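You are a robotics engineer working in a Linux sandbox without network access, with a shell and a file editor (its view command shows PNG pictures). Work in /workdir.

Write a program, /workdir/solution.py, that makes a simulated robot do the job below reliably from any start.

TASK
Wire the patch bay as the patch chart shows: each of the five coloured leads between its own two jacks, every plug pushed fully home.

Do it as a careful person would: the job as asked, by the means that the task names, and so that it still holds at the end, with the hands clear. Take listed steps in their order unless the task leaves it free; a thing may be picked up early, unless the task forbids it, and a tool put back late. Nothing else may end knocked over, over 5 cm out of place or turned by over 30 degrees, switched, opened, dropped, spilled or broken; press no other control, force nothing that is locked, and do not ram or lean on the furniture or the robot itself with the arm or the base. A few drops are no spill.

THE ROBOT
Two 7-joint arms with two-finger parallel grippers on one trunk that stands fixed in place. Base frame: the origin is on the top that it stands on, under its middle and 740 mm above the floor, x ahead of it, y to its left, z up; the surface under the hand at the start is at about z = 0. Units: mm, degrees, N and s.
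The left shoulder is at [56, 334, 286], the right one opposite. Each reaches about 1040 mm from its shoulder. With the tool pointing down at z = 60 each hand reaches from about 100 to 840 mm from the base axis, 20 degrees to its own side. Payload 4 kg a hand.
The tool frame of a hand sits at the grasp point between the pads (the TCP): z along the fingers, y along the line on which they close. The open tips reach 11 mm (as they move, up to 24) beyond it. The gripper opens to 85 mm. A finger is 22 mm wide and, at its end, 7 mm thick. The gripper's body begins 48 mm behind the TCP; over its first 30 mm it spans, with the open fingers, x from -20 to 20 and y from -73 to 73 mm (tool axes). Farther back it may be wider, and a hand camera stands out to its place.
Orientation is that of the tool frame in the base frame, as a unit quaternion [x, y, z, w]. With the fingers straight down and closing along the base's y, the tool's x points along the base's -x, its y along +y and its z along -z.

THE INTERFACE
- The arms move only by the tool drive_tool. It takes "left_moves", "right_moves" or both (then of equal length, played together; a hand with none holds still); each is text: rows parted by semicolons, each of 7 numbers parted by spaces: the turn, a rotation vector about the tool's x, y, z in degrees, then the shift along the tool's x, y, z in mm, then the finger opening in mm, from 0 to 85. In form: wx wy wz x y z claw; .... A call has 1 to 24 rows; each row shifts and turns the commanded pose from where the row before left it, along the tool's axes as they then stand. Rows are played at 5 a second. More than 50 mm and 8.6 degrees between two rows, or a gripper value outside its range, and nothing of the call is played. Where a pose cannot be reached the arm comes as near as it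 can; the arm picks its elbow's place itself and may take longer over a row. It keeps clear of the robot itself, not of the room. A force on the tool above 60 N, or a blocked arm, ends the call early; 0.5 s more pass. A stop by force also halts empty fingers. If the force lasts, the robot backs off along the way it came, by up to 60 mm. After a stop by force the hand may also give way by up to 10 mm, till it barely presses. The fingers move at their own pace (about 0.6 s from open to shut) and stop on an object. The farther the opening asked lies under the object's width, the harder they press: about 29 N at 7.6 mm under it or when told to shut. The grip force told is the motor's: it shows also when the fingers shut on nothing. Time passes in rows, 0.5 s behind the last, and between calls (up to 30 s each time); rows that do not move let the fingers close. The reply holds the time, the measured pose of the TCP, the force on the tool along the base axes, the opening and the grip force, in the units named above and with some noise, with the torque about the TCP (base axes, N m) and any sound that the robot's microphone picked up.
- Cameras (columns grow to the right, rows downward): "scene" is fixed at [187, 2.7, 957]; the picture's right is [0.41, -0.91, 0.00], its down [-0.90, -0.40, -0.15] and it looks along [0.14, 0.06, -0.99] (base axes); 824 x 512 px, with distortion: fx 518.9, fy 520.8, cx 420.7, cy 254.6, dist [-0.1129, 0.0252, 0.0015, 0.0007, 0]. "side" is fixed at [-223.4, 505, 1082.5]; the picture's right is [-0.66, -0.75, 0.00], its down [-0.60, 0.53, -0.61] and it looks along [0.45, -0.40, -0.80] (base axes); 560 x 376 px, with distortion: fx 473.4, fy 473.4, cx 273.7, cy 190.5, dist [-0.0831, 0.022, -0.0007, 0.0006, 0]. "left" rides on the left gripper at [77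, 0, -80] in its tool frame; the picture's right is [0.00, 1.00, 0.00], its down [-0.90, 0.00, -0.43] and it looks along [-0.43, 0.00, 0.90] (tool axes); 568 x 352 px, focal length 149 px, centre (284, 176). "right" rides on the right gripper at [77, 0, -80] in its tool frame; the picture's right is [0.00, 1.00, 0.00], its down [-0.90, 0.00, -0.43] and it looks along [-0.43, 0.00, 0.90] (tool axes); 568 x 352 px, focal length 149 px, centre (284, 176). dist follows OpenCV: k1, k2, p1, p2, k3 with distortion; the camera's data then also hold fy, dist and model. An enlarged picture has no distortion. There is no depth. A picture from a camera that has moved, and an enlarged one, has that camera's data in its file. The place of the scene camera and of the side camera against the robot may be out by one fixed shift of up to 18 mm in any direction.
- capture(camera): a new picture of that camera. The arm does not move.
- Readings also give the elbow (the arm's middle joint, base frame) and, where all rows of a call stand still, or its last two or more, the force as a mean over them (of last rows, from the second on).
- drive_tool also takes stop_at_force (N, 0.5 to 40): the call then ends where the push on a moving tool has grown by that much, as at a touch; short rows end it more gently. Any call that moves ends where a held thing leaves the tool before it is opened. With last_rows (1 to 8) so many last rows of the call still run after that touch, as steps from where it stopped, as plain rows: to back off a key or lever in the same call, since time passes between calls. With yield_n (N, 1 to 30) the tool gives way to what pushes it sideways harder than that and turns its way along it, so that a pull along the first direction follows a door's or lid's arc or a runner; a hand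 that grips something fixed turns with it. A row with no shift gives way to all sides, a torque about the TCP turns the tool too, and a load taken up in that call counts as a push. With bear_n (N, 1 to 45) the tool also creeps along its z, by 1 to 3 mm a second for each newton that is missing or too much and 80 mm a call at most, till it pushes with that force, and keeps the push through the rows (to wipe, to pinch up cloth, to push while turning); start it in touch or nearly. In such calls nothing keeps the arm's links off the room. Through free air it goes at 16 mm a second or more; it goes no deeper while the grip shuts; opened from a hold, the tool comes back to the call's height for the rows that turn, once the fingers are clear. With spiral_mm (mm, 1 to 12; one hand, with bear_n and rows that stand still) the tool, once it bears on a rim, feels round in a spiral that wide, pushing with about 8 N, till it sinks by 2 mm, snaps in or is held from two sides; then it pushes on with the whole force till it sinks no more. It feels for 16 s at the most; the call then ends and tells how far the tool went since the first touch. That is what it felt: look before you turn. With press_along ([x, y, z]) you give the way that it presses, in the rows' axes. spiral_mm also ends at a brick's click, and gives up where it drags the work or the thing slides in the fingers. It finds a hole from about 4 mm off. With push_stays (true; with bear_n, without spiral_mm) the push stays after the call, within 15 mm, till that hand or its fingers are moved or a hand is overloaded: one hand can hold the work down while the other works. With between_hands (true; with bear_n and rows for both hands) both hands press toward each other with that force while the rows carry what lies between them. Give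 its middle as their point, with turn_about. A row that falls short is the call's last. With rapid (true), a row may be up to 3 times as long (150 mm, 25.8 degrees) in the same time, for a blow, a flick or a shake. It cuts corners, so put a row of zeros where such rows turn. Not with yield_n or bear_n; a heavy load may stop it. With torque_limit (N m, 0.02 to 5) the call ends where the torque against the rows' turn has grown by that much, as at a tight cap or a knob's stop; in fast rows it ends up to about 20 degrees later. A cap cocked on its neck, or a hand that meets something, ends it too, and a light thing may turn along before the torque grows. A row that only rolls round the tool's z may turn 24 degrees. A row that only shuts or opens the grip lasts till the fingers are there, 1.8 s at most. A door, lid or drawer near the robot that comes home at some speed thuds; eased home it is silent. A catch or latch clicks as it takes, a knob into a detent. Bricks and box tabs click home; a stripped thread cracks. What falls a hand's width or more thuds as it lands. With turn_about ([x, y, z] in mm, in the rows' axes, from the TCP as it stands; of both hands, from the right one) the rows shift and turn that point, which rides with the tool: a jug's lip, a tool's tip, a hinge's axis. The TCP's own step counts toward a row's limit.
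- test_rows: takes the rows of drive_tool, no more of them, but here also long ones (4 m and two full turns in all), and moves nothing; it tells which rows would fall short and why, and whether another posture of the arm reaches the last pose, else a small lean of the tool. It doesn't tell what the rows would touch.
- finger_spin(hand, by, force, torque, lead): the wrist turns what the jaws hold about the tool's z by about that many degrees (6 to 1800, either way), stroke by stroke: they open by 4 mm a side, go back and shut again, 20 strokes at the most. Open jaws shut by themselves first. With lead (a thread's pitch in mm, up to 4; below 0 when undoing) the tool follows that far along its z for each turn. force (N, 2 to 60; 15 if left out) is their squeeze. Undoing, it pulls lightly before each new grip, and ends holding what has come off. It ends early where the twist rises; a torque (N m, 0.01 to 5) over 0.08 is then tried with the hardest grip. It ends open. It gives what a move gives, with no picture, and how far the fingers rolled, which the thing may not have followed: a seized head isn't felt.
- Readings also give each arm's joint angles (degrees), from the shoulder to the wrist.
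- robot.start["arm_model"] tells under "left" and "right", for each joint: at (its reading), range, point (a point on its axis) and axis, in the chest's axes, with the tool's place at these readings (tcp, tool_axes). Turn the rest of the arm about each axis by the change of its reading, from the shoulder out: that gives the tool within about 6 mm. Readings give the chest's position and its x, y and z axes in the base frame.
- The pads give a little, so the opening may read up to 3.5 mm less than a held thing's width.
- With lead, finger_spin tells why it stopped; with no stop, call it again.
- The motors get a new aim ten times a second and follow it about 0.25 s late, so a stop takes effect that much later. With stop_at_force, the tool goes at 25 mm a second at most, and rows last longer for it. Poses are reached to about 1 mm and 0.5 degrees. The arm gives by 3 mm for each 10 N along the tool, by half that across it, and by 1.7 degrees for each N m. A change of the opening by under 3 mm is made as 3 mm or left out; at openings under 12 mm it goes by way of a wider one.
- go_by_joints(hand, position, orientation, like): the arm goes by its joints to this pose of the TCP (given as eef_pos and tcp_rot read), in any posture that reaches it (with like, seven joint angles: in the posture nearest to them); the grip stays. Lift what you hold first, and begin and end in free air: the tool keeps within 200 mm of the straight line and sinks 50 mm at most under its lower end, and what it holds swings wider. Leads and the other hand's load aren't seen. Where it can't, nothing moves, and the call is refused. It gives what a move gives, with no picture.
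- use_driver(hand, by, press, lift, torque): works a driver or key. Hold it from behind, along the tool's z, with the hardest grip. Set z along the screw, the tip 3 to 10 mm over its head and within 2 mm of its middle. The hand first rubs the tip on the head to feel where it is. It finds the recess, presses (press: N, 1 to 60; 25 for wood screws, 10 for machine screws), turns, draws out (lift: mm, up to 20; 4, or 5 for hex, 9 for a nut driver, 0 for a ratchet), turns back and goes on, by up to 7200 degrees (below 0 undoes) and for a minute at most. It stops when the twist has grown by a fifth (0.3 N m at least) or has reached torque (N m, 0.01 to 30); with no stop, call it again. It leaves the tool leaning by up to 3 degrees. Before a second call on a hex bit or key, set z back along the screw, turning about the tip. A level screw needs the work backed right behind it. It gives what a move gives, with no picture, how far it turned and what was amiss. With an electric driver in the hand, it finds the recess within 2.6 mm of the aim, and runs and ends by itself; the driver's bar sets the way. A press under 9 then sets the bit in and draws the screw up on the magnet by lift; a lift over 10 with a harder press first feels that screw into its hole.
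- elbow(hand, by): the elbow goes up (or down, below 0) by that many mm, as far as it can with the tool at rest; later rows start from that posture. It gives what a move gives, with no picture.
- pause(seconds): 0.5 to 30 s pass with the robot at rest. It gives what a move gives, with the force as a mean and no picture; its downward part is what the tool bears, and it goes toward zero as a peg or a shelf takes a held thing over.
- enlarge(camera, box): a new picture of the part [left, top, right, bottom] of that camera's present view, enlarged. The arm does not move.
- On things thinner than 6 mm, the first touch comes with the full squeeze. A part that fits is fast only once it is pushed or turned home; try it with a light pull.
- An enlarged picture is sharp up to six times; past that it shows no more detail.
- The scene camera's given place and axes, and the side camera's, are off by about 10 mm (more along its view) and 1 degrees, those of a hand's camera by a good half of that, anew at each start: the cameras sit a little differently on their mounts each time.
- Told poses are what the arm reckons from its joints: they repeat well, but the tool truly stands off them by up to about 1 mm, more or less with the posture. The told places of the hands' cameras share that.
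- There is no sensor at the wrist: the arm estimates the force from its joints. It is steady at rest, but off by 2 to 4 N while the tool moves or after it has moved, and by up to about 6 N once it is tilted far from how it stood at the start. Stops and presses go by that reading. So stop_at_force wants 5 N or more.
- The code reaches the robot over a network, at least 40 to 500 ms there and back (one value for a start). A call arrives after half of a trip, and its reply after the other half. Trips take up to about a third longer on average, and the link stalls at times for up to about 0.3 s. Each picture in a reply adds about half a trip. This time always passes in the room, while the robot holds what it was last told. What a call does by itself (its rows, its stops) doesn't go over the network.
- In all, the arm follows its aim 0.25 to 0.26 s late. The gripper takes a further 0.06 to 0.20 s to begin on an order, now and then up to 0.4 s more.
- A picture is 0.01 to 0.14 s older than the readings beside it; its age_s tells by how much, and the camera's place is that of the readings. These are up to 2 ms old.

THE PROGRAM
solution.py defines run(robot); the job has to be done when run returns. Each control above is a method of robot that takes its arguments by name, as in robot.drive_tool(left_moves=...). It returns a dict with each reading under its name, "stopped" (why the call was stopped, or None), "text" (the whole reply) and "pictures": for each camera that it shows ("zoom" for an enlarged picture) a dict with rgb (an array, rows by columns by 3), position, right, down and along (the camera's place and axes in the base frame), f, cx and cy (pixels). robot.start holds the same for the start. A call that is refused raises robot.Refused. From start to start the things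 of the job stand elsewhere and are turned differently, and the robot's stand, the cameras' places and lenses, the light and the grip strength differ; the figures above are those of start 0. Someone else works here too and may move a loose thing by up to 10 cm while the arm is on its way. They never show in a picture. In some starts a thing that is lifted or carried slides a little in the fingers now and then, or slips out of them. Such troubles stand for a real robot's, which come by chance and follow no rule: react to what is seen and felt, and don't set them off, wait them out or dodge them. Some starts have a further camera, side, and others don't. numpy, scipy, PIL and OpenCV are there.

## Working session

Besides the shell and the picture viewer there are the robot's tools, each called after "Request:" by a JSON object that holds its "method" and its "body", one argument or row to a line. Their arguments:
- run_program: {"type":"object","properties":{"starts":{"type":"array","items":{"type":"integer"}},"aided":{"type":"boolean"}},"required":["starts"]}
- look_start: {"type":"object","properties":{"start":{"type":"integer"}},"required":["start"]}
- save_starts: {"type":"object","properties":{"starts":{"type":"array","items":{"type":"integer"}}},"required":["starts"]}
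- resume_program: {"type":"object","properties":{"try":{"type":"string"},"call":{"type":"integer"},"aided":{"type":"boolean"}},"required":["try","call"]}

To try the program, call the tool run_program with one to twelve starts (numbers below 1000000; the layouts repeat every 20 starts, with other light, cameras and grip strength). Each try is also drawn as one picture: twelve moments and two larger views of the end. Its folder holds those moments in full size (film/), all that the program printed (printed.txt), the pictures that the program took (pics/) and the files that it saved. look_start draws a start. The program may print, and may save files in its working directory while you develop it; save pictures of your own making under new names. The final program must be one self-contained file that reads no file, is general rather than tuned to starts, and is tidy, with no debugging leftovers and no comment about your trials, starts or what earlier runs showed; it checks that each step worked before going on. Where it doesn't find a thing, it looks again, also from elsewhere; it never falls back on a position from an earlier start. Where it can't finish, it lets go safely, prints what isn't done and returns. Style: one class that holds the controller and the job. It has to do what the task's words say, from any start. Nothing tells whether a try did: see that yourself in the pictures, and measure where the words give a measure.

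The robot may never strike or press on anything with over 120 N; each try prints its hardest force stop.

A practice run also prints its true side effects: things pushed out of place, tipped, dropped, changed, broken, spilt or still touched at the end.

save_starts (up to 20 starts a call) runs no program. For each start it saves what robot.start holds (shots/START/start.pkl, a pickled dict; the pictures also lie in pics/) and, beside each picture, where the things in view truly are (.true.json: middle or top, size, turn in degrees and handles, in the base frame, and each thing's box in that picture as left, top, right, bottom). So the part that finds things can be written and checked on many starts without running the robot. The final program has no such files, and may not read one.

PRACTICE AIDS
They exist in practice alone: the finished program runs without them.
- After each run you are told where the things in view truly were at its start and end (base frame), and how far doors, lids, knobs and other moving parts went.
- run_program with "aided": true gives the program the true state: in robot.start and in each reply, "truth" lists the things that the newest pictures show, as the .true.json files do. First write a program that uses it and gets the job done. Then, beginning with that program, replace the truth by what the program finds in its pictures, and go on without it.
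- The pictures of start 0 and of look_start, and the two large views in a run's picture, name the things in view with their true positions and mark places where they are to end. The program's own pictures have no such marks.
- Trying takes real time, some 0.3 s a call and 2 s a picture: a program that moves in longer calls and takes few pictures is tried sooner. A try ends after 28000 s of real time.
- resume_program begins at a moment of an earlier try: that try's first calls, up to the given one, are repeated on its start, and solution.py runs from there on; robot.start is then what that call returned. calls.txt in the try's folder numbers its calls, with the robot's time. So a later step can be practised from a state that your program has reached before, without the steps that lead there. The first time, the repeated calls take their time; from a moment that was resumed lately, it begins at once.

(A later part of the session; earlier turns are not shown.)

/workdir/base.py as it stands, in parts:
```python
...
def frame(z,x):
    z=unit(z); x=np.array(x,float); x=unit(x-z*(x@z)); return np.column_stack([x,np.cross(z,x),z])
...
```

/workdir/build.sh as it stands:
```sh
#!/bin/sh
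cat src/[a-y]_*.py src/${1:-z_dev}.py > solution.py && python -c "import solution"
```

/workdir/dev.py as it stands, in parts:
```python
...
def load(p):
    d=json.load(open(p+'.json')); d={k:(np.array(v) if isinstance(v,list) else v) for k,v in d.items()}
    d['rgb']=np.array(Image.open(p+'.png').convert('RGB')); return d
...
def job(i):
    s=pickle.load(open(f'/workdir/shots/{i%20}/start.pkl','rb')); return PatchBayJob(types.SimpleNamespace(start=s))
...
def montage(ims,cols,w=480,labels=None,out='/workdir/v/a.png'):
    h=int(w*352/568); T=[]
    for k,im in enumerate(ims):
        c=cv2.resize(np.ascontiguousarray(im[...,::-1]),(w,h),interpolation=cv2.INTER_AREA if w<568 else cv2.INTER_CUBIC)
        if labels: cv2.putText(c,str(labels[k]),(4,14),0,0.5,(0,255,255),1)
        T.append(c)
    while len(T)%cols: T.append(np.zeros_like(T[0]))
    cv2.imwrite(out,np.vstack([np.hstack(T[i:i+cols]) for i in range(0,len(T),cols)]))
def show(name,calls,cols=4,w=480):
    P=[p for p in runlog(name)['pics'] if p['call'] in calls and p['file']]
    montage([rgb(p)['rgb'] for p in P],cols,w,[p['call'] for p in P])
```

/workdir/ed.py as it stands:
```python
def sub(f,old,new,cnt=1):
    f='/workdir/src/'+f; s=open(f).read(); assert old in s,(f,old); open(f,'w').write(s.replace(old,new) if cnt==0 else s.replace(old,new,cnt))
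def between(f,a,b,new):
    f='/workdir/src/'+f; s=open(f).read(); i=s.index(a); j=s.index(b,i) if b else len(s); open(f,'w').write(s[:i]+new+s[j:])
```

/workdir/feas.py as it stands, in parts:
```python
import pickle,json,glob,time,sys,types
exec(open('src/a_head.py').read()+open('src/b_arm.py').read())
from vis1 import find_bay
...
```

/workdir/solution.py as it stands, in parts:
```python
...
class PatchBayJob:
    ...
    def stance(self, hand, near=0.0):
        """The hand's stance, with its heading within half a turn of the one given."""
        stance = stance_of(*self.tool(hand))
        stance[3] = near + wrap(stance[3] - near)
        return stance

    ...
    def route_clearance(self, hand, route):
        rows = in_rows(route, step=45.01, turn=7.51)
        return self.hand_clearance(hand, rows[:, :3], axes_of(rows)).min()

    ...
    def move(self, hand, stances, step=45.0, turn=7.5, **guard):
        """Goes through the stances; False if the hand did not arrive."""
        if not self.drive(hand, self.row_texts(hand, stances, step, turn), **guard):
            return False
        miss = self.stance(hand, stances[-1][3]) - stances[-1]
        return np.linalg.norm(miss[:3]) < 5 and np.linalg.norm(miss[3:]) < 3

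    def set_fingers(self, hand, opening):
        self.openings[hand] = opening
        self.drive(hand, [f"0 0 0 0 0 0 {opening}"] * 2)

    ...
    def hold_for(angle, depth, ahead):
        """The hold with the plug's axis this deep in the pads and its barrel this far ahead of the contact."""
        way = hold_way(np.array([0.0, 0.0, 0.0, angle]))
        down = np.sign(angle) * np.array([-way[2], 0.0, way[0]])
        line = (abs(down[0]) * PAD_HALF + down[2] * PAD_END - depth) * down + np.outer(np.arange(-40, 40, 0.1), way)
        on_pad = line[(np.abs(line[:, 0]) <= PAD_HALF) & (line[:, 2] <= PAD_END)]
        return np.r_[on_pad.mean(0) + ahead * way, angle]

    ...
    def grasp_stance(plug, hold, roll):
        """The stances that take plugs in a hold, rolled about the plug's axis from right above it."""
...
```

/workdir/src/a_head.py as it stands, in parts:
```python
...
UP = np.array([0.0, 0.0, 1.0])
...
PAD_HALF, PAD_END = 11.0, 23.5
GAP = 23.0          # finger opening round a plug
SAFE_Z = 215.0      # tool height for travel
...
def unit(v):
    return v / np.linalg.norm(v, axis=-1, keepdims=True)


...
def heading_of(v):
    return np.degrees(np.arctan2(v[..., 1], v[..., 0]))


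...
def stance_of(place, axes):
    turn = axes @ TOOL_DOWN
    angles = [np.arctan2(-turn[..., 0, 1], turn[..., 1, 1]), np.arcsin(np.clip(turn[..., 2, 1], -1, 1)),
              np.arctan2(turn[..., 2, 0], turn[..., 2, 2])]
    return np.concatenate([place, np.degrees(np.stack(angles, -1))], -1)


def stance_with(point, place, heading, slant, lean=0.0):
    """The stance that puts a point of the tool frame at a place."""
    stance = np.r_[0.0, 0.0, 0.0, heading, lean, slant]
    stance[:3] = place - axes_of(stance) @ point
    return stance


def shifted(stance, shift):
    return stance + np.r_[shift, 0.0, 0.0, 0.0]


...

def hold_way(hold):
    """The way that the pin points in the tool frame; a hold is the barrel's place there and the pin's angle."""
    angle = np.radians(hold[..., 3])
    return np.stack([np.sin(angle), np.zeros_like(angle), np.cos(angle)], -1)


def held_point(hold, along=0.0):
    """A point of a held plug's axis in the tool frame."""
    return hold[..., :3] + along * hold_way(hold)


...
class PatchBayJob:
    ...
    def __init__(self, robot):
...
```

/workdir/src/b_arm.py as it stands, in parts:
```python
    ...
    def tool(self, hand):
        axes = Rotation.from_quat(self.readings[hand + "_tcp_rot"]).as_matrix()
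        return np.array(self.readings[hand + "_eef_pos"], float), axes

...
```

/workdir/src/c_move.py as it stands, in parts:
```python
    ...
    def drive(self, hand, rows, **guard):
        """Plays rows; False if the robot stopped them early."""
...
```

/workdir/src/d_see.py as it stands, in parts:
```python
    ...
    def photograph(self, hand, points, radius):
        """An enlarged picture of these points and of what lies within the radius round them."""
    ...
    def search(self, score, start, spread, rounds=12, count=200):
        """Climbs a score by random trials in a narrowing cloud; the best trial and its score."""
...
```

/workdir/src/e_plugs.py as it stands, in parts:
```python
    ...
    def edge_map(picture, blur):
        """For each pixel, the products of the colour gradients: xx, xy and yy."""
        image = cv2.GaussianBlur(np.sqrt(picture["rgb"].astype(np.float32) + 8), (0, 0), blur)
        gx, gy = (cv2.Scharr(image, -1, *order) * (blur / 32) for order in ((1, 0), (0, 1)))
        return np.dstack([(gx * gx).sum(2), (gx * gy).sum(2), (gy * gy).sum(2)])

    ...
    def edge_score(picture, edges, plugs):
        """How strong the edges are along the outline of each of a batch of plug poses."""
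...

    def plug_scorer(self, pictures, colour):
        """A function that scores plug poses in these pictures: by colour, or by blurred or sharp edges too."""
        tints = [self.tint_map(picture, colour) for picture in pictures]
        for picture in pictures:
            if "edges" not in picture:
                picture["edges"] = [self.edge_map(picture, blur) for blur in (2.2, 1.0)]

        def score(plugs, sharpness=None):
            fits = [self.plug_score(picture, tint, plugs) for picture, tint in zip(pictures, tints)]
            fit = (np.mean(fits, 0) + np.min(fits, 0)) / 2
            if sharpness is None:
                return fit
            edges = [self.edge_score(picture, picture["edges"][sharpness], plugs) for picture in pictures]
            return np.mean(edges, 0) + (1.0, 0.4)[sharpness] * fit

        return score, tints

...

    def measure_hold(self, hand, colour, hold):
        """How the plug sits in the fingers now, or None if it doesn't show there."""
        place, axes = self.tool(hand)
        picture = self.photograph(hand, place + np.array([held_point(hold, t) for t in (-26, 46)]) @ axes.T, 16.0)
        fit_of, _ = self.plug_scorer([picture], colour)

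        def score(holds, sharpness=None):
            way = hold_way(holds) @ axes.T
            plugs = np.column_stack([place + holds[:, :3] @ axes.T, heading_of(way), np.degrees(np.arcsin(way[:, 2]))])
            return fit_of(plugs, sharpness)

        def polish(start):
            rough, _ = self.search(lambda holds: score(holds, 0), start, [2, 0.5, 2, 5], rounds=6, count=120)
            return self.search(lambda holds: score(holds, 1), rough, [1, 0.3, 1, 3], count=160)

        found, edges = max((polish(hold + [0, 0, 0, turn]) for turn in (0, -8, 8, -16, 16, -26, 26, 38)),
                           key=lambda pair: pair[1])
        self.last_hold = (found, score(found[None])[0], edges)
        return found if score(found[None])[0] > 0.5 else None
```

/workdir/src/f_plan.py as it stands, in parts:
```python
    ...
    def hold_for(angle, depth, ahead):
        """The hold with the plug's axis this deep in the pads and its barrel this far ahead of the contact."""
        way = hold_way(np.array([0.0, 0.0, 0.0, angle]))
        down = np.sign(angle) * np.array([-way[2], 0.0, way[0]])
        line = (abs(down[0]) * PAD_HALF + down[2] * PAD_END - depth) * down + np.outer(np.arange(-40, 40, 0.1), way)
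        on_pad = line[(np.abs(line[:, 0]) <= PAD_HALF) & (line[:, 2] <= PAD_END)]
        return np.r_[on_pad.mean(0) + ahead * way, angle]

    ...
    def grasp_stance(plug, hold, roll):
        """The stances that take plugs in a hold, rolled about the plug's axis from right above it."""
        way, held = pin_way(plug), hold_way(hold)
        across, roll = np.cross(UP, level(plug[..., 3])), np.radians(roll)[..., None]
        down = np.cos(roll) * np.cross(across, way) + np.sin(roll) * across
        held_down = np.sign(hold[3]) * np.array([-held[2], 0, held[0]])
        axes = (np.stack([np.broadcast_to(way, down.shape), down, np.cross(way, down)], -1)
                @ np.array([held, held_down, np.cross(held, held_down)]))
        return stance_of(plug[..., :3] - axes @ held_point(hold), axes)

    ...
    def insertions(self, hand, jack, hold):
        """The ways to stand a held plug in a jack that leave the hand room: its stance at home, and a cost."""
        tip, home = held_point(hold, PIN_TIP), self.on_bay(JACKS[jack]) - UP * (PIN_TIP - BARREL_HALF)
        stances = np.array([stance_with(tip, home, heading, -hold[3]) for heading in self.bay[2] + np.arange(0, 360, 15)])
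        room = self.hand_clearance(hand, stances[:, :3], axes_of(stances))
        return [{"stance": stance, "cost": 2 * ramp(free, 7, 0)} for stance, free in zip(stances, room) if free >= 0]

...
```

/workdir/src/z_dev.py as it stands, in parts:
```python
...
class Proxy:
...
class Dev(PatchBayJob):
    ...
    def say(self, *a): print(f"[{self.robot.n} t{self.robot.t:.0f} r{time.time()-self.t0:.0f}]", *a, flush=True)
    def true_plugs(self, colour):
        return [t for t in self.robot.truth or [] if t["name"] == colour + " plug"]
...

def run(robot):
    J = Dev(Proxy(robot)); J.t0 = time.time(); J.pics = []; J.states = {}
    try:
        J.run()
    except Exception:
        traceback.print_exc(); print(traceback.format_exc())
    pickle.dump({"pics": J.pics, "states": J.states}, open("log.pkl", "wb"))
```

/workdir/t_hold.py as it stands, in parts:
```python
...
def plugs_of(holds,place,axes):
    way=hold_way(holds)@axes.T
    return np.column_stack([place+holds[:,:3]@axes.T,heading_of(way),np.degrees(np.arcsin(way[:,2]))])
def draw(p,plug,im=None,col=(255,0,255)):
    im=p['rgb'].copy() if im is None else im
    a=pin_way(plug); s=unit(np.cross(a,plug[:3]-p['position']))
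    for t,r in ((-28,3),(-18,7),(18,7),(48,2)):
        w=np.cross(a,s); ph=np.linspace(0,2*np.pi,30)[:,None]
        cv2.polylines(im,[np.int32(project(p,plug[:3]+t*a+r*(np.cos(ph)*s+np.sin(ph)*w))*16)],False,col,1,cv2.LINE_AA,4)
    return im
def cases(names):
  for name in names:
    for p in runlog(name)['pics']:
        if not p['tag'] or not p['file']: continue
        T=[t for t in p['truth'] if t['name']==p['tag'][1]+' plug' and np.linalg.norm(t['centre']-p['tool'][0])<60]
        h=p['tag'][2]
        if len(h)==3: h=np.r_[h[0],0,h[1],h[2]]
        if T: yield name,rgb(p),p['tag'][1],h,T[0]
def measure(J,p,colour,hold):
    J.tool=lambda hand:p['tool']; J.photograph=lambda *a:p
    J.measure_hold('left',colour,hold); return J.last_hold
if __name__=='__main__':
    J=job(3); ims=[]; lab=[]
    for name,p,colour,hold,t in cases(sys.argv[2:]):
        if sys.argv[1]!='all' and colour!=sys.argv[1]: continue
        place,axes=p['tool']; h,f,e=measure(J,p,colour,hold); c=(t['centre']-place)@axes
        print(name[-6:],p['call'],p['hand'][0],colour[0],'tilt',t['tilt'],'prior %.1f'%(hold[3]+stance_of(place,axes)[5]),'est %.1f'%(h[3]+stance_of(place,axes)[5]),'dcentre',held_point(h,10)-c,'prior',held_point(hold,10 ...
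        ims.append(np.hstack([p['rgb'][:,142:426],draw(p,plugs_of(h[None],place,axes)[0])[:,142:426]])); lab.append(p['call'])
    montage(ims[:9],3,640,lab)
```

View /workdir/v/a.png

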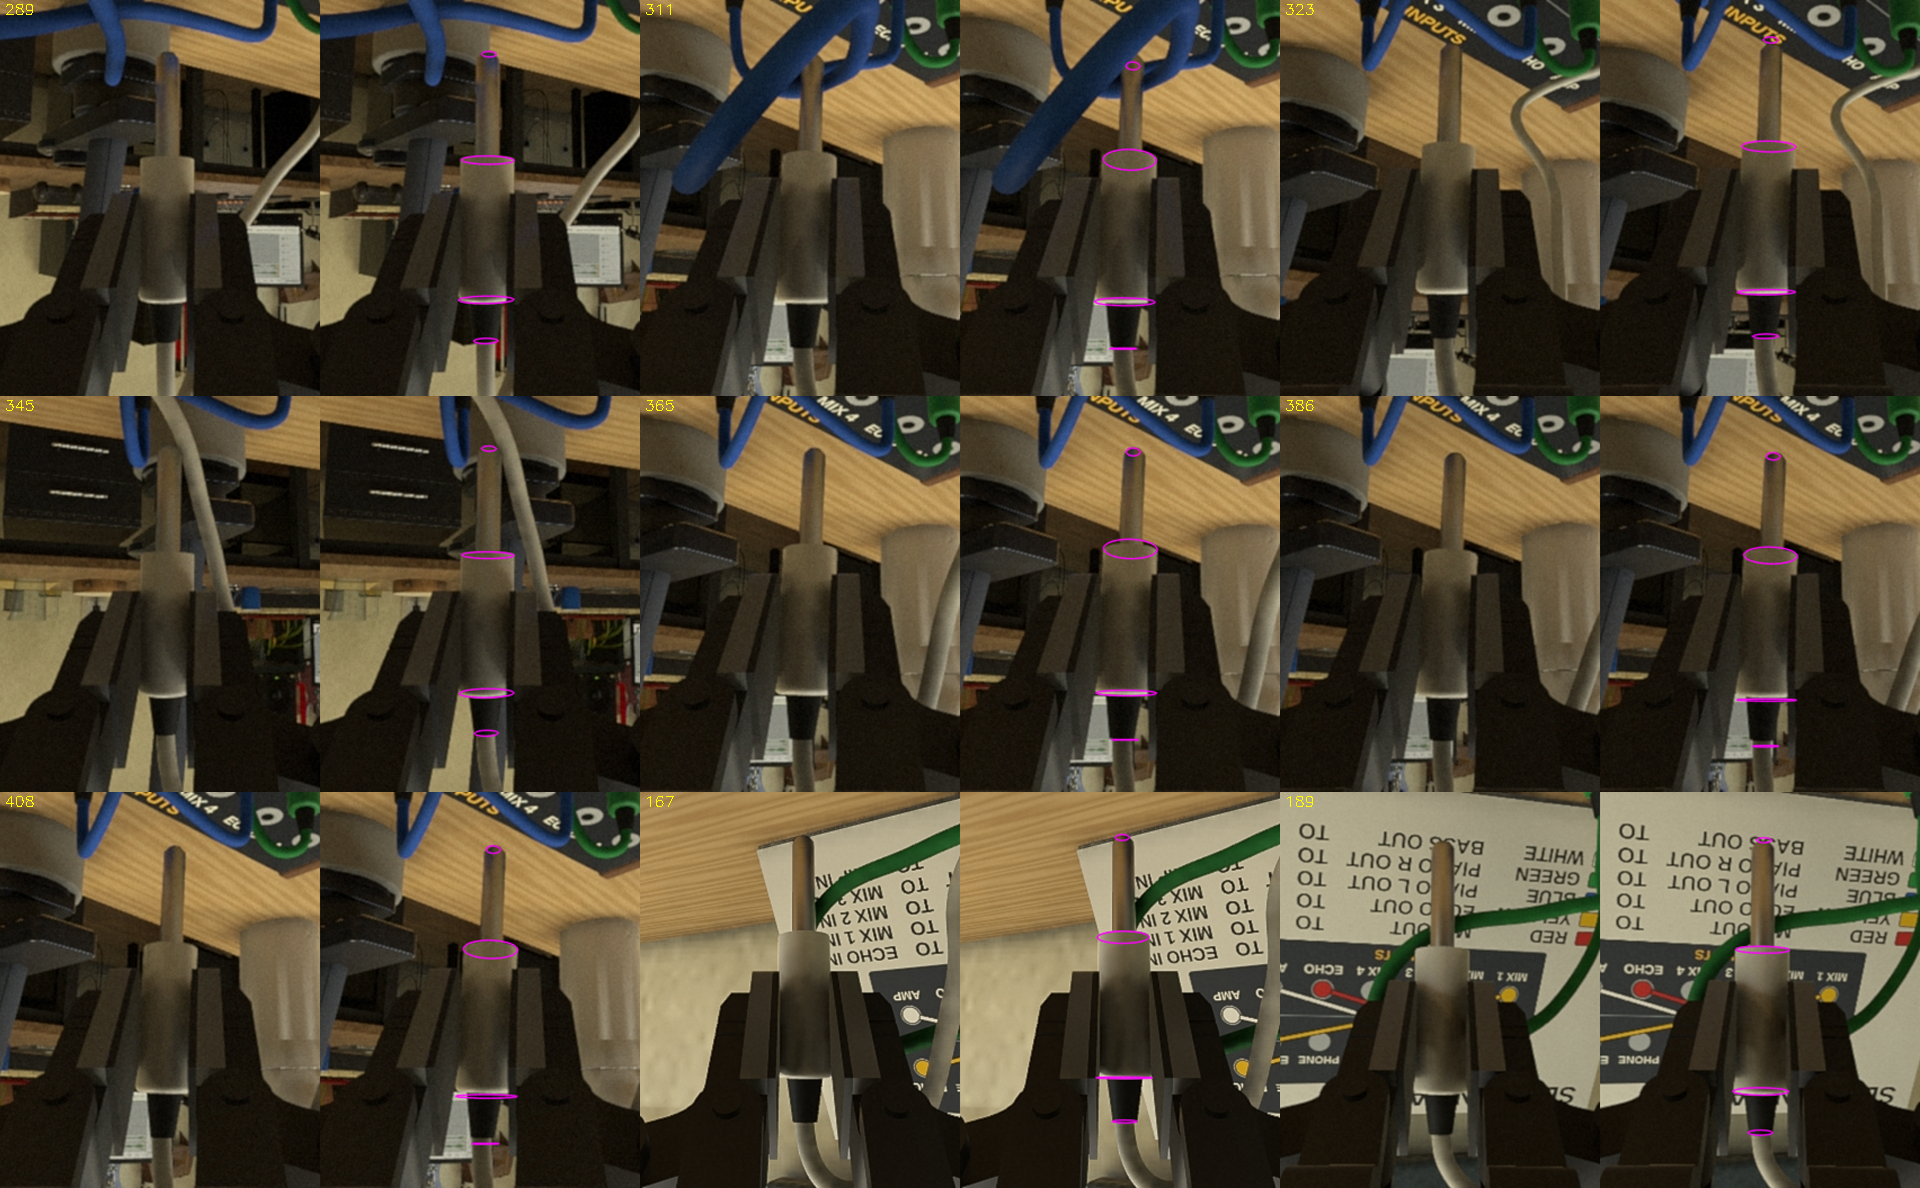

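```bash
cd /workdir && python - <<'E'
from t_hold import *
for name,p,colour,hold,t in list(cases(['011_start3']))[:4]: print(p['call'],t)
print([t for t in p['truth'] if 'lead' in t['name']][:2])
E
python - <<'E'
from ed import *
between('a_head.py','def hold_way','def held_point','''def hold_way(hold):
    """The way that the pin points in the tool frame.

    A hold is the barrel's place there, the pin's angle from the fingers and its skew toward one pad.
    """
    angle, skew = np.radians(hold[..., 3]), np.radians(hold[..., 4])
    return np.stack([np.sin(angle) * np.cos(skew), np.sin(skew), np.cos(angle) * np.cos(skew)], -1)


''')
sub('f_plan.py','hold_way(np.array([0.0, 0.0, 0.0, angle]))','hold_way(np.array([0.0, 0.0, 0.0, angle, 0.0]))')
sub('f_plan.py','ahead * way, angle]','ahead * way, angle, 0.0]')
sub('f_plan.py','stance_with(tip, home, heading, -hold[3])','stance_with(tip, home, heading, -hold[3], hold[4])')
sub('f_plan.py','''        held_down = np.sign(hold[3]) * np.array([-held[2], 0, held[0]])''','''        held_down = np.sign(hold[3]) * unit(np.array([-held[2], 0, held[0]]))''')
between('e_plugs.py','    def measure_hold',None,'''    def measure_hold(self, hand, colour, hold):
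        """How the plug sits in the fingers now, if it was last known to sit in this hold."""
        place, axes = self.tool(hand)
        picture = self.photograph(hand, place + np.array([held_point(hold, t) for t in (-26, 46)]) @ axes.T, 16.0)
        fit_of, _ = self.plug_scorer([picture], colour, 0.0 if colour == "white" else TINT_W)
        contact = held_point(hold, -AHEAD)

        def score(holds, sharpness):
            ways = hold_way(holds)
            way = ways @ axes.T
            plugs = np.column_stack([place + holds[:, :3] @ axes.T, heading_of(way), np.degrees(np.arcsin(way[:, 2]))])
            moved = held_point(holds, -AHEAD) - contact
            along = np.sum(moved * ways, 1)
            changes = np.column_stack([np.linalg.norm((moved - along[:, None] * ways)[:, ::2], axis=1) / 0.8, along / 2.5,
                                       moved[:, 1] / 1.0, (holds[:, 3:] - hold[3:]) / 2.0])
            return fit_of(plugs, sharpness) - PRIOR_W * np.log1p(changes ** 2 / 3).sum(1)

        def polish(turn, slide):
            start = hold + [0, 0, 0, turn, 0]
            start[:3] = contact + (AHEAD + slide) * hold_way(start)
            rough, _ = self.search(lambda holds: score(holds, 0), start, [1.5, 0.6, 1.5, 3, 1.5], rounds=6, count=120)
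            return self.search(lambda holds: score(holds, 1), rough, [0.7, 0.3, 0.7, 2, 0.7], count=160)

        starts = [(0, slide) for slide in (0, -3, 3, -7, 7)] + [(turn, 0) for turn in (-8, 8, -16, 16, -26, 26, 38)]
        found, edges = max((polish(*start) for start in starts), key=lambda pair: pair[1])
        self.last_hold = (found, 0, edges)
        return found
''')
sub('e_plugs.py','def plug_scorer(self, pictures, colour):','def plug_scorer(self, pictures, colour, tint_weight=1.0):')
sub('e_plugs.py','(1.0, 0.4)[sharpness] * fit','(1.0, 0.4)[sharpness] * tint_weight * fit')
sub('a_head.py','GAP = 23.0 ','PRIOR_W, TINT_W = 0.05, 0.5\nAHEAD = 5.0         # how far the middle of a held barrel is ahead of the pads\' contact\nGAP = 23.0 ')
E
python - <<'E'
s=open('/workdir/t_hold.py').read()
s=s.replace("        if T: yield","        if len(h)==4: h=np.r_[h,0]\n        if T: yield")
s=s[:s.index("if __name__")]+'''if __name__=='__main__':
    import dev
    J=job(3); ims=[]; lab=[]; E=[]
    dev.PRIOR_W=float(os.environ.get('PW',0.05)); dev.TINT_W=float(os.environ.get('TW',0.5))
    for name,p,colour,hold,t in cases(sys.argv[2:]):
        if sys.argv[1]!='all' and colour!=sys.argv[1]: continue
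        place,axes=p['tool']; h,f,e=measure(J,p,colour,hold); c=(t['centre']-place)@axes
        tilt=lambda h: np.degrees(np.arccos(-(axes@hold_way(h))[2]))
        if not os.environ.get('Q'): print(name[-6:],p['call'],p['hand'][0],colour[0],'tilt',t['tilt'],'est %.1f'%tilt(h),'(%.1f %.1f)'%(h[3]+stance_of(place,axes)[5],h[4]),'prior %.1f'%tilt(hold),'dcentre',held_point(h,10)-c,'prior',held_point(hold,10)-c,'%.2f'%(e))
        E.append([tilt(h)-t['tilt'],*(held_point(h,10)-c)])
        ims.append(np.hstack([p['rgb'][:,142:426],draw(p,plugs_of(h[None],place,axes)[0])[:,142:426]])); lab.append(p['call'])
    E=np.abs(E); print('median',np.median(E,0),'mean',E.mean(0),'p90',np.percentile(E,90,axis=0),'max',E.max(0))
    montage(ims[:9],3,640,lab)
'''
open('/workdir/t_hold.py','w').write(s)
E
time python t_hold.py all 011_start3 011_start0
```

```text
47 {'name': 'green plug', 'centre': [263.0, 26.0, 172.0], 'size': [14.0, 14.0, 76.0], 'yaw': -9.0, 'tilt': 0, 'foot_top_z': [134.0, 210.0]}
70 {'name': 'green plug', 'centre': [211.0, 56.0, 171.0], 'size': [14.0, 14.0, 76.0], 'yaw': 13.0, 'tilt': 4, 'foot_top_z': [133.0, 209.0]}
82 {'name': 'green plug', 'centre': [210.0, 57.0, 173.0], 'size': [14.0, 14.0, 76.0], 'yaw': 13.0, 'tilt': 5, 'foot_top_z': [134.0, 212.0]}
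92 {'name': 'green plug', 'centre': [210.0, 62.0, 172.0], 'size': [14.0, 14.0, 76.0], 'yaw': 12.0, 'tilt': 2, 'foot_top_z': [134.0, 210.0]}
[{'name': 'red patch lead', 'centre': [367.0, 328.0, 3.0], 'corners': [[281.0, 340.0, 7.0], [285.0, 300.0, 7.0], [437.0, 319.0, 2.0], [437.0, 350.0, 2.0]], 'top_z': 7.0}, {'name': 'yellow patch lead', 'centre': [367.0, -161.0, 3.0], 'corners': [[284.0, -137.0, 7.0], [282.0, -177.0, 7.0], [437.0, -176.0, 2.0], [438.0, -145.0, 2.0]], 'top_z': 7.0}]
start3 47 l g tilt 0 est 0.5 (-0.2 -0.3) prior 0.3 dcentre [-1.25  0.03 -0.11] prior [-1.57  0.42 -1.24] 1.58
start3 70 l g tilt 4 est 4.3 (-2.2 3.9) prior 0.2 dcentre [ 0.67  1.31 -1.32] prior [ 0.51 -1.02 -5.09] 1.57
start3 82 l g tilt 5 est 5.0 (-4.0 3.0) prior 0.3 dcentre [-0.3   1.61 -0.82] prior [ 0.44  0.29 -1.23] 1.66
start3 92 l g tilt 2 est 2.1 (-1.1 2.0) prior 0.4 dcentre [ 0.33  1.51 -0.83] prior [ 0.63  1.63 -0.76] 1.72
start3 227 r b tilt 1 est 0.6 (0.0 -0.5) prior 0.2 dcentre [ 0.44 -0.85  0.24] prior [-1.67  0.18 -1.31] 1.94
start3 257 r b tilt 2 est 2.6 (-1.5 1.9) prior 0.3 dcentre [1.34 0.62 0.52] prior [ 0.83 -0.38 -1.72] 1.50
start3 269 r b tilt 1 est 1.0 (-0.7 0.9) prior 0.2 dcentre [0.7  0.45 0.79] prior [0.92 0.78 0.14] 1.57
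start3 289 l w tilt 1 est 0.6 (-0.1 -0.5) prior 0.2 dcentre [-0.36  1.41  0.33] prior [-1.84  0.73  0.  ] 1.51
start3 311 l w tilt 2 est 0.5 (0.3 0.8) prior 0.5 dcentre [-0.2   1.28  0.15] prior [-0.33  0.63  1.52] 1.39
start3 323 l w tilt 8 est 14.1 (14.1 0.6) prior 0.2 dcentre [ 3.66  1.54 -3.42] prior [ 0.67  0.69 -0.89] 1.21
start3 345 l w tilt 3 est 1.7 (1.7 0.3) prior 0.1 dcentre [-0.3   0.82 -0.63] prior [-1.45  0.8  -0.46] 1.34
start3 365 l w tilt 2 est 1.7 (1.0 1.1) prior 0.2 dcentre [ 0.12  0.84 -0.84] prior [-0.54 -0.4  -0.11] 1.55
start3 386 l w tilt 3 est 1.5 (0.5 1.1) prior 0.3 dcentre [ 1.28  1.53 -1.69] prior [ 2.3   0.11 -1.03] 1.55
start3 408 l w tilt 2 est 1.6 (0.8 1.2) prior 0.2 dcentre [ 0.15  1.03 -1.1 ] prior [ 0.18 -0.22  0.37] 1.58
start0 47 l g tilt 2 est 4.6 (4.6 -0.6) prior 0.1 dcentre [-0.64  0.81 -0.82] prior [-0.33 -0.01 -0.26] 1.29
start0 58 l g tilt 4 est 0.1 (-0.0 0.1) prior 0.2 dcentre [-1.26  1.3  -0.06] prior [1.66 0.75 2.7 ] 1.65
start0 83 l g tilt 1 est 0.7 (-0.5 0.4) prior 0.1 dcentre [-1.84 -0.87  0.15] prior [-1.59 -0.61 -0.2 ] 1.80
start0 104 r b tilt 2 est 1.9 (1.9 -0.1) prior 0.2 dcentre [ 0.71  0.39 -0.2 ] prior [-2.64  0.48 -1.75] 1.82
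start0 128 r b tilt 2 est 1.3 (0.3 0.9) prior 0.4 dcentre [-0.7   0.82  0.66] prior [-0.95 -0.59 -1.54] 1.69
start0 131 r b tilt 1 est 0.7 (-0.5 -0.3) prior 0.2 dcentre [-0.17  0.8   0.76] prior [-0.01  0.63  0.65] 1.68
start0 167 r w tilt 0 est 0.1 (0.0 0.2) prior 0.2 dcentre [-0.72  1.42  0.29] prior [-2.6  -0.12 -1.79] 1.72
start0 189 l w tilt 1 est 1.9 (1.7 -0.4) prior 0.3 dcentre [-0.43  0.23 -0.68] prior [-0.91 -0.07  0.97] 1.67
start0 262 l r tilt 1 est 1.0 (0.8 0.6) prior 0.2 dcentre [-1.74  0.7   0.61] prior [ 0.77 -0.08 -0.04] 1.74
start0 285 l r tilt 1 est 0.9 (0.5 0.6) prior 0.2 dcentre [-0.72  0.62  0.31] prior [0.59 0.03 0.44] 1.66
start0 325 l r tilt 1 est 0.8 (0.3 0.3) prior 0.4 dcentre [-1.18 -1.13  0.45] prior [-0.55 -0.47 -0.28] 1.74
median [0.41 0.7  0.85 0.63] mean [0.91 0.85 0.96 0.71] p90 [2.18 1.58 1.52 1.23] max [6.08 3.66 1.61 3.42]
real	0m41.417s
user	0m41.343s
sys	0m0.235s
```

```bash
cd /workdir && for pw in 0.015 0.03 0.05; do for tw in 0 0.5; do (echo $pw $tw $(Q=1 PW=$pw TW=$tw OMP_NUM_THREADS=1 python t_hold.py all 011_start3 011_start0 010_start3)) & done; wait; done
```

```text
0.015 0.5 median [0.43 0.84 0.86 0.81] mean [1.56 1.01 0.89 0.87] p90 [1.63 2.01 1.47 1.48] max [39.86 2.89 1.63 3.84]
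0.015 0 median [0.42 0.9 0.88 0.8 ] mean [1.56 1.03 0.9 0.93] p90 [1.63 1.97 1.47 1.51] max [40.07 2.89 1.63 4.74]
0.03 0.5 median [0.52 0.82 0.86 0.77] mean [1.57 0.95 0.89 0.83] p90 [1.83 1.95 1.47 1.53] max [36.87 3.07 1.63 4.56]
0.03 0 median [0.45 0.78 0.86 0.66] mean [1.58 0.95 0.9 0.78] p90 [1.8 1.89 1.47 1.4 ] max [40.06 3.07 1.63 3.07]
0.05 0.5 median [0.62 0.72 0.85 0.67] mean [1.62 0.92 0.89 0.85] p90 [2.08 1.83 1.48 1.61] max [37.04 3.66 1.61 4.58]
0.05 0 median [0.61 0.74 0.86 0.67] mean [1.63 0.92 0.9 0.87] p90 [2.1 1.81 1.48 1.61] max [38.12 3.66 1.62 5.13]
```

```bash
cd /workdir && sed -n '/\[108 /,/\[214 /p' runs/011_start3/printed.txt | grep survey | cut -c1-110; python -c "
from dev import *
show('011_start3',list(range(108,142)),4)"; sed -n 128,138p runs/011_start3/calls.txt
```

```text
[117 t260 r290] survey left [-30.6  -8.6] True g[-21,124,7,130,-1] b[263,-126,7,-106,-1] b[225,-114,7,-106,0] 
[140 t300 r341] survey left [-15.6 172.9] True g[-22,124,9,130,5] b[262,-126,7,-106,-1] b[224,-115,7,-106,0] w
[158 t334 r384] survey left [-15.5 173.4] True g[-19,125,8,129,5] b[263,-126,7,-106,-1] b[225,-115,7,-106,0] w
[176 t368 r427] survey left [-13.1 174.6] True g[-15,125,9,127,6] b[262,-126,7,-106,-1] b[224,-115,7,-106,0] w
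[194 t397 r460] survey left [ -8.7 174. ] True g[-11,125,7,126,1] b[262,-127,7,-106,-1] b[224,-115,7,-106,0] w
[212 t428 r495] survey left [ -5.5 174.1] True g[-10,123,8,126,2] b[262,-127,7,-106,-1] b[224,-115,7,-106,0] w
128 284.3 s drive_tool
129 285.8 s drive_tool
130 287.3 s drive_tool
131 288.4 s drive_tool
132 290.2 s drive_tool
133 291.9 s drive_tool
134 293.3 s drive_tool
135 295.5 s drive_tool
136 297.7 s drive_tool
137 298.6 s drive_tool
138 298.9 s enlarge
```

View /workdir/v/a.png

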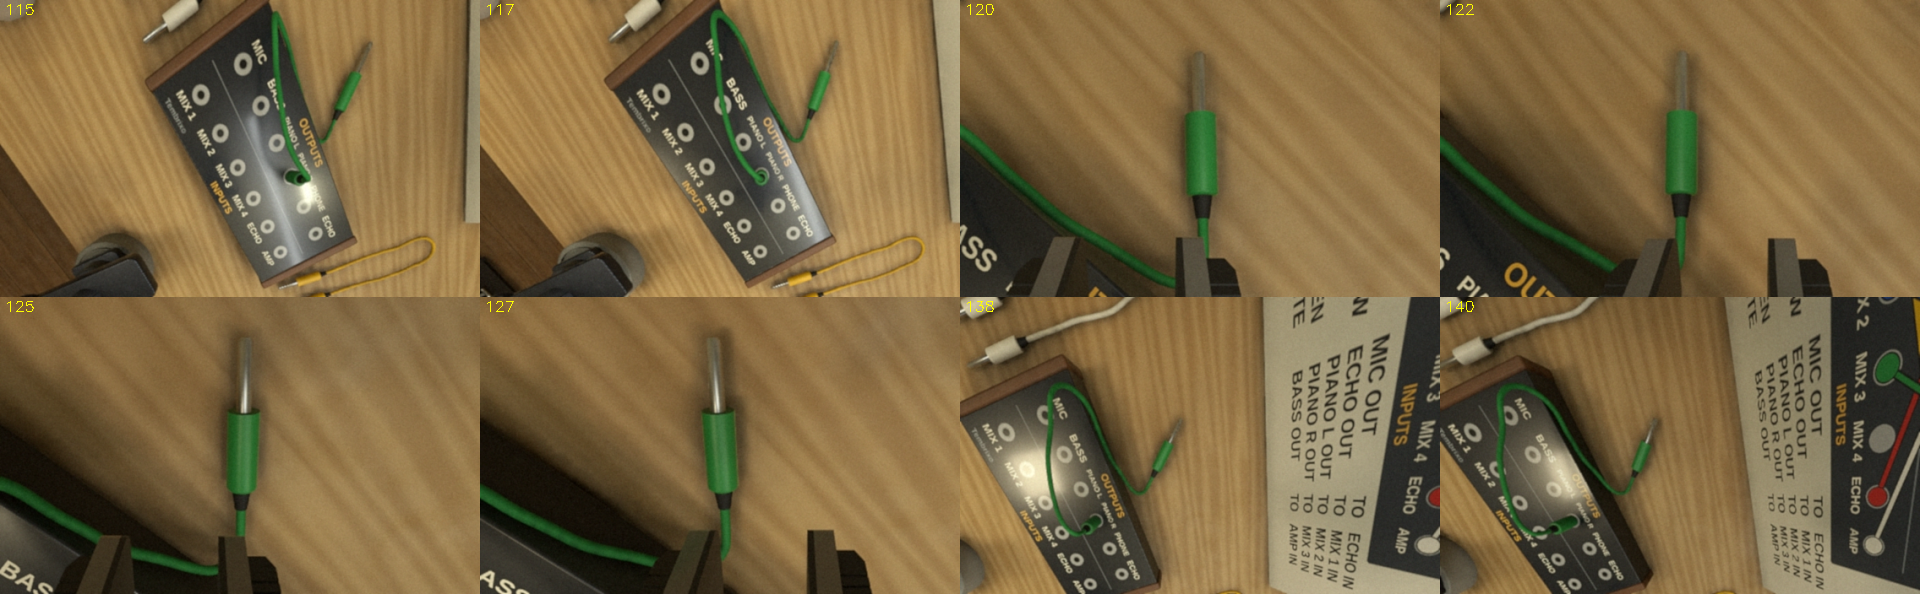

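```bash
cd /workdir && python - <<'E'
from ed import *
sub('a_head.py','PRIOR_W, TINT_W = 0.05, 0.5\n','')
sub('e_plugs.py','def plug_scorer(self, pictures, colour, tint_weight=1.0):','def plug_scorer(self, pictures, colour):')
sub('e_plugs.py','(1.0, 0.4)[sharpness] * tint_weight * fit','(1.0, 0.4)[sharpness] * fit')
sub('e_plugs.py','''        fit_of, _ = self.plug_scorer([picture], colour, 0.0 if colour == "white" else TINT_W)
''','''        edges = [self.edge_map(picture, blur) for blur in (2.2, 1.0)]
''')
sub('e_plugs.py','return fit_of(plugs, sharpness) - PRIOR_W *','return self.edge_score(picture, edges[sharpness], plugs) - 0.025 *')
sub('e_plugs.py','''        found, edges = max((polish(*start) for start in starts), key=lambda pair: pair[1])
        self.last_hold = (found, 0, edges)''','''        found, fit = max((polish(*start) for start in starts), key=lambda pair: pair[1])
        self.last_hold = (found, 0, fit)''')
s=open('src/z_dev.py').read()
i=s.index('def run(robot):')
open('src/z_dev.py','w').write(s[:i]+'''def resumed(robot, name, call):
    J = Dev.__new__(Dev); P = Proxy(robot); now = robot.start
    P.start = pickle.load(open(f"/workdir/runs/{name}/log.pkl", "rb")).get("start") or pickle.load(open(f"/workdir/shots/{name.split('start')[1]}/start.pkl", "rb"))
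    J.__init__(P); J.readings = now; P.n = call; J.t0 = time.time(); J.pics = []; J.states = {}
    states = pickle.load(open(f"/workdir/runs/{name}/log.pkl", "rb"))["states"]
    for k, v in pickle.loads(states[max(c for c in states if c <= call)]).items(): setattr(J, k, v)
    return J


def finish(J, todo):
    try:
        todo()
    except Exception:
        print(traceback.format_exc()[-900:] if "dev cap" not in traceback.format_exc() else "DEV CAP")
    pickle.dump({"pics": J.pics, "states": J.states, "start": J.robot.start}, open("log.pkl", "wb"))
    J.say("END seated", len(J.seated), "places", J.places)


def run(robot):
    J = Dev(Proxy(robot)); J.t0 = time.time(); J.pics = []; J.states = {}
    finish(J, J.run)
''')
open('build.sh','w').write('''#!/bin/sh
cat src/[a-y]_*.py src/z_dev.py $1 > solution.py && python -c "import solution"
''')
E
cat > x1.py <<'E'


def run(robot):
    J = resumed(robot, "011_start3", 133)
    def todo():
        hand = "left"; J.openings[hand] = 0.0
        def snap(label):
            place, axes = J.tool(hand)
            J.photograph(hand, place, 90.0)
            print(label, J.stance(hand), J.readings[hand + "_opening"], [(t["centre"], t["yaw"], t.get("tilt")) for t in J.true_plugs("green")])
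        snap("laid")
        here = J.stance(hand)
        plug = np.r_[J.tool(hand)[0] + J.tool(hand)[1] @ np.array([0, 0, 17.5]), here[3], 0]; print(plug); plug[2] = 7
        J.move(hand, [J.grasp_stance(plug, J.hold_for(90.0, 6.0, 0.0), 0.0)], step=2.0)
        J.set_fingers(hand, 18.0); snap("caged")
        route = [J.grasp_stance(plug, J.hold_for(a, 6.0, 5 * (90 - a) / 45), 0.0) for a in (85.0, 80.0, 75.0, 70.0, 60.0, 52.0, 45.0)]
        print(J.route_clearance(hand, route))
        J.move(hand, route, turn=5.0); snap("slanted")
        J.set_fingers(hand, 0.0); snap("shut")
        J.measure_hold(hand, "green", J.hold_for(45.0, 6.0, 5.0))
        J.set_fingers(hand, 23.0); snap("open")
        J.move(hand, [shifted(J.stance(hand), 40 * UP)]); snap("up")
        J.readings = J.robot.pause(seconds=3); snap("later")
    finish(J, todo)
E
./build.sh x1.py
```

```text
(no output)
```

Request:
{"method": "resume_program", "body": {
  "try": "011_start3",
  "call": 133,
  "aided": true
}}

```text
start 3: the program ran to its end; ended at 312 s after 15 calls; force stops 0; side effects: none; picture: runs/012_start3/film.png
truly, at the start (base frame, mm): red patch lead middle [367.0, 328.0, 3.0]; red plug middle [245.0, 336.0, 7.0], turned -84.0 degrees; red plug middle [249.0, 296.0, 7.0], turned -84.0 degrees; yellow patch lead middle [367.0, -161.0, 3.0]; yellow plug middle [248.0, -136.0, 7.0], turned -93.0 degrees; yellow plug middle [246.0, -175.0, 7.0], turned -93.0 degrees; blue patch lead middle [259.0, -231.0, 3.0]; blue plug middle [144.0, -191.0, 7.0], turned -100.0 degrees; blue plug middle [137.0, -231.0, 7.0], turned -100.0 degrees; green patch lead middle [414.0, 123.0, 3.0]; green plug middle [370.0, 9.0, 7.0], turned -11.0 degrees; green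 plug middle [410.0, 1.0, 7.0], turned -11.0 degrees; white patch lead middle [321.0, 250.0, 3.0]; white plug middle [199.0, 257.0, 7.0], turned -84.0 degrees; white plug middle [204.0, 217.0, 7.0], turned -84.0 degrees; patch chart middle [586.0, 69.0, 133.0], turned -91.0 degrees
truly, at the end (base frame, mm): red patch lead middle [367.0, 328.0, 3.0]; red plug middle [245.0, 336.0, 7.0], turned -84.0 degrees; red plug middle [249.0, 296.0, 7.0], turned -84.0 degrees; yellow patch lead middle [367.0, -161.0, 3.0]; yellow plug middle [248.0, -136.0, 7.0], turned -93.0 degrees; yellow plug middle [246.0, -175.0, 7.0], turned -93.0 degrees; blue patch lead middle [259.0, -231.0, 3.0]; blue plug middle [144.0, -191.0, 7.0], turned -100.0 degrees; blue plug middle [137.0, -231.0, 7.0], turned -100.0 degrees; green patch lead middle [285.0, 90.0, 68.0]; green plug middle [369.0, 83.0, 7.0], turned -45.0 degrees; green plug middle [264.0, 27.0, 60.0], turned -9.0 degrees; white patch lead middle [321.0, 250.0, 3.0]; white plug middle [199.0, 257.0, 7.0], turned -84.0 degrees; white plug middle [204.0, 217.0, 7.0], turned -84.0 degrees; patch chart middle [586.0, 69.0, 133.0], turned -91.0 degrees
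laid [409.8  81.1  27.2  78.2  -0.2   0.1] 13.5 [([411.0, 91.0, 10.0], -12.0, 90), ([264.0, 27.0, 60.0], -9.0, 0)]
[409.9  81.1   9.7  78.2   0. ]
caged [410.1  80.3  24.7  78.2   0.4  -0.1] 18.5 [([412.0, 87.0, 7.0], -23.0, 90), ([264.0, 27.0, 60.0], -9.0, 0)]
23.969312827692463
slanted [406.6  68.2  25.3  78.   -0.2  45.1] 18.5 [([414.0, 86.0, 7.0], -30.0, 90), ([264.0, 27.0, 60.0], -9.0, 0)]
shut [407.   67.9  25.3  78.3  -0.1  45.2] 13.5 [([411.0, 88.0, 7.0], -12.0, 89), ([264.0, 27.0, 60.0], -9.0, 0)]
[142 t302 r21]   hold [-5.4  1.5 20.4 43.6  1.3] 0.00 1.02 est tilt 88.8 centre [ 1.5  1.7 27.6] true centre [ 1.4 -0.2 27.4] tilt 89 slant 45 F [-0.6, -1.1, 6.1]
open [406.4  67.9  25.   78.3   0.   45.2] 22.9 [([412.0, 86.0, 7.0], -33.0, 90), ([264.0, 27.0, 60.0], -9.0, 0)]
up [406.6  68.6  64.8  78.2  -0.1  44.9] 22.9 [([369.0, 83.0, 7.0], -45.0, 90), ([264.0, 27.0, 60.0], -9.0, 0)]
later [406.7  68.6  64.5  78.2  -0.2  45. ] 22.9 [([369.0, 83.0, 7.0], -45.0, 90), ([264.0, 27.0, 60.0], -9.0, 0)]
[148 t311 r31] END seated 1 places 0
```

```bash
cd /workdir && cat > x1.py <<'E'


def run(robot):
    J = resumed(robot, "011_start3", 53)
    def todo():
        hand = "left"; J.openings[hand] = 0.0
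        def snap(label):
            place, axes = J.tool(hand)
            J.readings = J.robot.pause(seconds=0.6)
            J.photograph(hand, place, 200.0)
            print(label, J.stance(hand), J.readings[hand + "_contact_force"], J.readings[hand + "_opening"], [(t["centre"], t["yaw"], t.get("tilt")) for t in J.robot.truth if t["name"] in ("green plug", "patch bay")])
        snap("seated")
        for k in range(9):
            J.drive(hand, [" ".join(map(str, [0, 0, 0, *(J.tool(hand)[1].T @ UP * 2.5), 0]))]); print(J.readings["text"][-100:] if "heard" in J.readings["text"] else "", end="")
            snap(k)
    finish(J, todo)
E
./build.sh x1.py
```

```text
(no output)
```

Request:
{"method": "resume_program", "body": {
  "try": "011_start3",
  "call": 52,
  "aided": true
}}

```text
start 3: the program ran to its end; ended at 171 s after 29 calls; force stops 0; side effects: pb green lead b is still touched; picture: runs/013_start3/film.png
truly, at the start (base frame, mm): red patch lead middle [367.0, 328.0, 3.0]; red plug middle [245.0, 336.0, 7.0], turned -84.0 degrees; red plug middle [249.0, 296.0, 7.0], turned -84.0 degrees; yellow patch lead middle [367.0, -161.0, 3.0]; yellow plug middle [248.0, -136.0, 7.0], turned -93.0 degrees; yellow plug middle [246.0, -175.0, 7.0], turned -93.0 degrees; blue patch lead middle [259.0, -231.0, 3.0]; blue plug middle [144.0, -191.0, 7.0], turned -100.0 degrees; blue plug middle [137.0, -231.0, 7.0], turned -100.0 degrees; green patch lead middle [414.0, 123.0, 3.0]; green plug middle [370.0, 9.0, 7.0], turned -11.0 degrees; green plug middle [410.0, 1.0, 7.0], turned -11.0 degrees; white patch lead middle [321.0, 250.0, 3.0]; white plug middle [199.0, 257.0, 7.0], turned -84.0 degrees; white plug middle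 [204.0, 217.0, 7.0], turned -84.0 degrees; patch chart middle [586.0, 69.0, 133.0], turned -91.0 degrees
truly, at the end (base frame, mm): red patch lead middle [367.0, 328.0, 3.0]; red plug middle [245.0, 336.0, 7.0], turned -84.0 degrees; red plug middle [249.0, 296.0, 7.0], turned -84.0 degrees; yellow patch lead middle [367.0, -161.0, 3.0]; yellow plug middle [248.0, -136.0, 7.0], turned -93.0 degrees; yellow plug middle [246.0, -175.0, 7.0], turned -93.0 degrees; blue patch lead middle [259.0, -231.0, 3.0]; blue plug middle [144.0, -191.0, 7.0], turned -100.0 degrees; blue plug middle [137.0, -231.0, 7.0], turned -100.0 degrees; green patch lead middle [262.0, 92.0, 112.0]; green plug middle [327.0, 12.0, 24.0], turned -7.0 degrees; green plug middle [264.0, 26.0, 80.0], turned -9.0 degrees; white patch lead middle [321.0, 250.0, 3.0]; white plug middle [199.0, 257.0, 7.0], turned -84.0 degrees; white plug middle [204.0, 217.0, 7.0], turned -84.0 degrees; patch bay middle [238.0, 43.0, 27.0], turned -83.0 degrees
seated [261.7   7.8  85.  -97.9   0.2 -46.1] [-0.4, 1.0, 11.5] 14.0 [([327.0, 12.0, 24.0], -8.0, 53), ([264.0, 26.0, 60.0], -9.0, 1), ([238.0, 43.0, 27.0], -83.0, 0)]
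0 [261.8   8.1  85.1 -97.8   0.  -45.5] [-0.8, 0.2, 4.2] 14.0 [([327.0, 12.0, 24.0], -7.0, 53), ([264.0, 27.0, 60.0], -9.0, 0), ([238.0, 43.0, 27.0], -83.0, 0)]
1 [261.8   8.   85.1 -97.9   0.1 -45.6] [-0.7, 1.6, -0.4] 14.0 [([327.0, 12.0, 24.0], -7.0, 53), ([264.0, 26.0, 60.0], -9.0, 0), ([238.0, 43.0, 27.0], -83.0, 0)]
2 [261.9   7.9  87.8 -97.8   0.  -45.5] [2.1, 1.8, -8.2] 14.0 [([327.0, 12.0, 24.0], -7.0, 53), ([264.0, 27.0, 63.0], -9.0, 0), ([238.0, 43.0, 27.0], -83.0, 0)]
3 [261.7   7.8  90.1 -97.8   0.  -45.5] [2.0, 1.1, -6.3] 14.0 [([327.0, 12.0, 24.0], -7.0, 53), ([264.0, 26.0, 65.0], -9.0, 0), ([238.0, 43.0, 27.0], -83.0, 0)]
4 [261.5   7.7  92.5 -97.8   0.  -45.5] [1.5, 0.9, -6.2] 14.0 [([327.0, 12.0, 24.0], -7.0, 53), ([264.0, 26.0, 68.0], -9.0, 0), ([238.0, 43.0, 27.0], -83.0, 0)]
5 [261.6   7.3  98.4 -97.8   0.  -45.7] [-0.1, -1.0, 2.3] 14.0 [([327.0, 12.0, 24.0], -7.0, 53), ([264.0, 26.0, 73.0], -9.0, 1), ([238.0, 43.0, 27.0], -83.0, 0)]
6 [261.6   7.5  98.6 -97.8   0.  -45.5] [0.1, -1.6, -3.5] 14.0 [([327.0, 12.0, 24.0], -7.0, 53), ([264.0, 26.0, 73.0], -9.0, 0), ([238.0, 43.0, 27.0], -83.0, 0)]
7 [261.4   7.6 102.  -97.9   0.3 -45.6] [1.9, 0.4, -2.3] 14.0 [([327.0, 12.0, 24.0], -7.0, 54), ([264.0, 26.0, 77.0], -9.0, 1), ([238.0, 43.0, 27.0], -83.0, 0)]
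    !! call 80 heard: pop
tion: [-0.1, -0.1, 285.8]
chest axes: [[1.0, 0.0, 0.0], [0.0, 1.0, 0.0], [0.0, 0.0, 1.0]]
heard: pop8 [261.8   7.5 105.2 -97.9   0.1 -45.6] [-0.5, -1.1, 2.3] 14.0 [([327.0, 12.0, 24.0], -7.0, 54), ([264.0, 26.0, 80.0], -9.0, 1), ([238.0, 43.0, 27.0], -83.0, 0)]
[82 t171 r39] END seated 0 places 0
```

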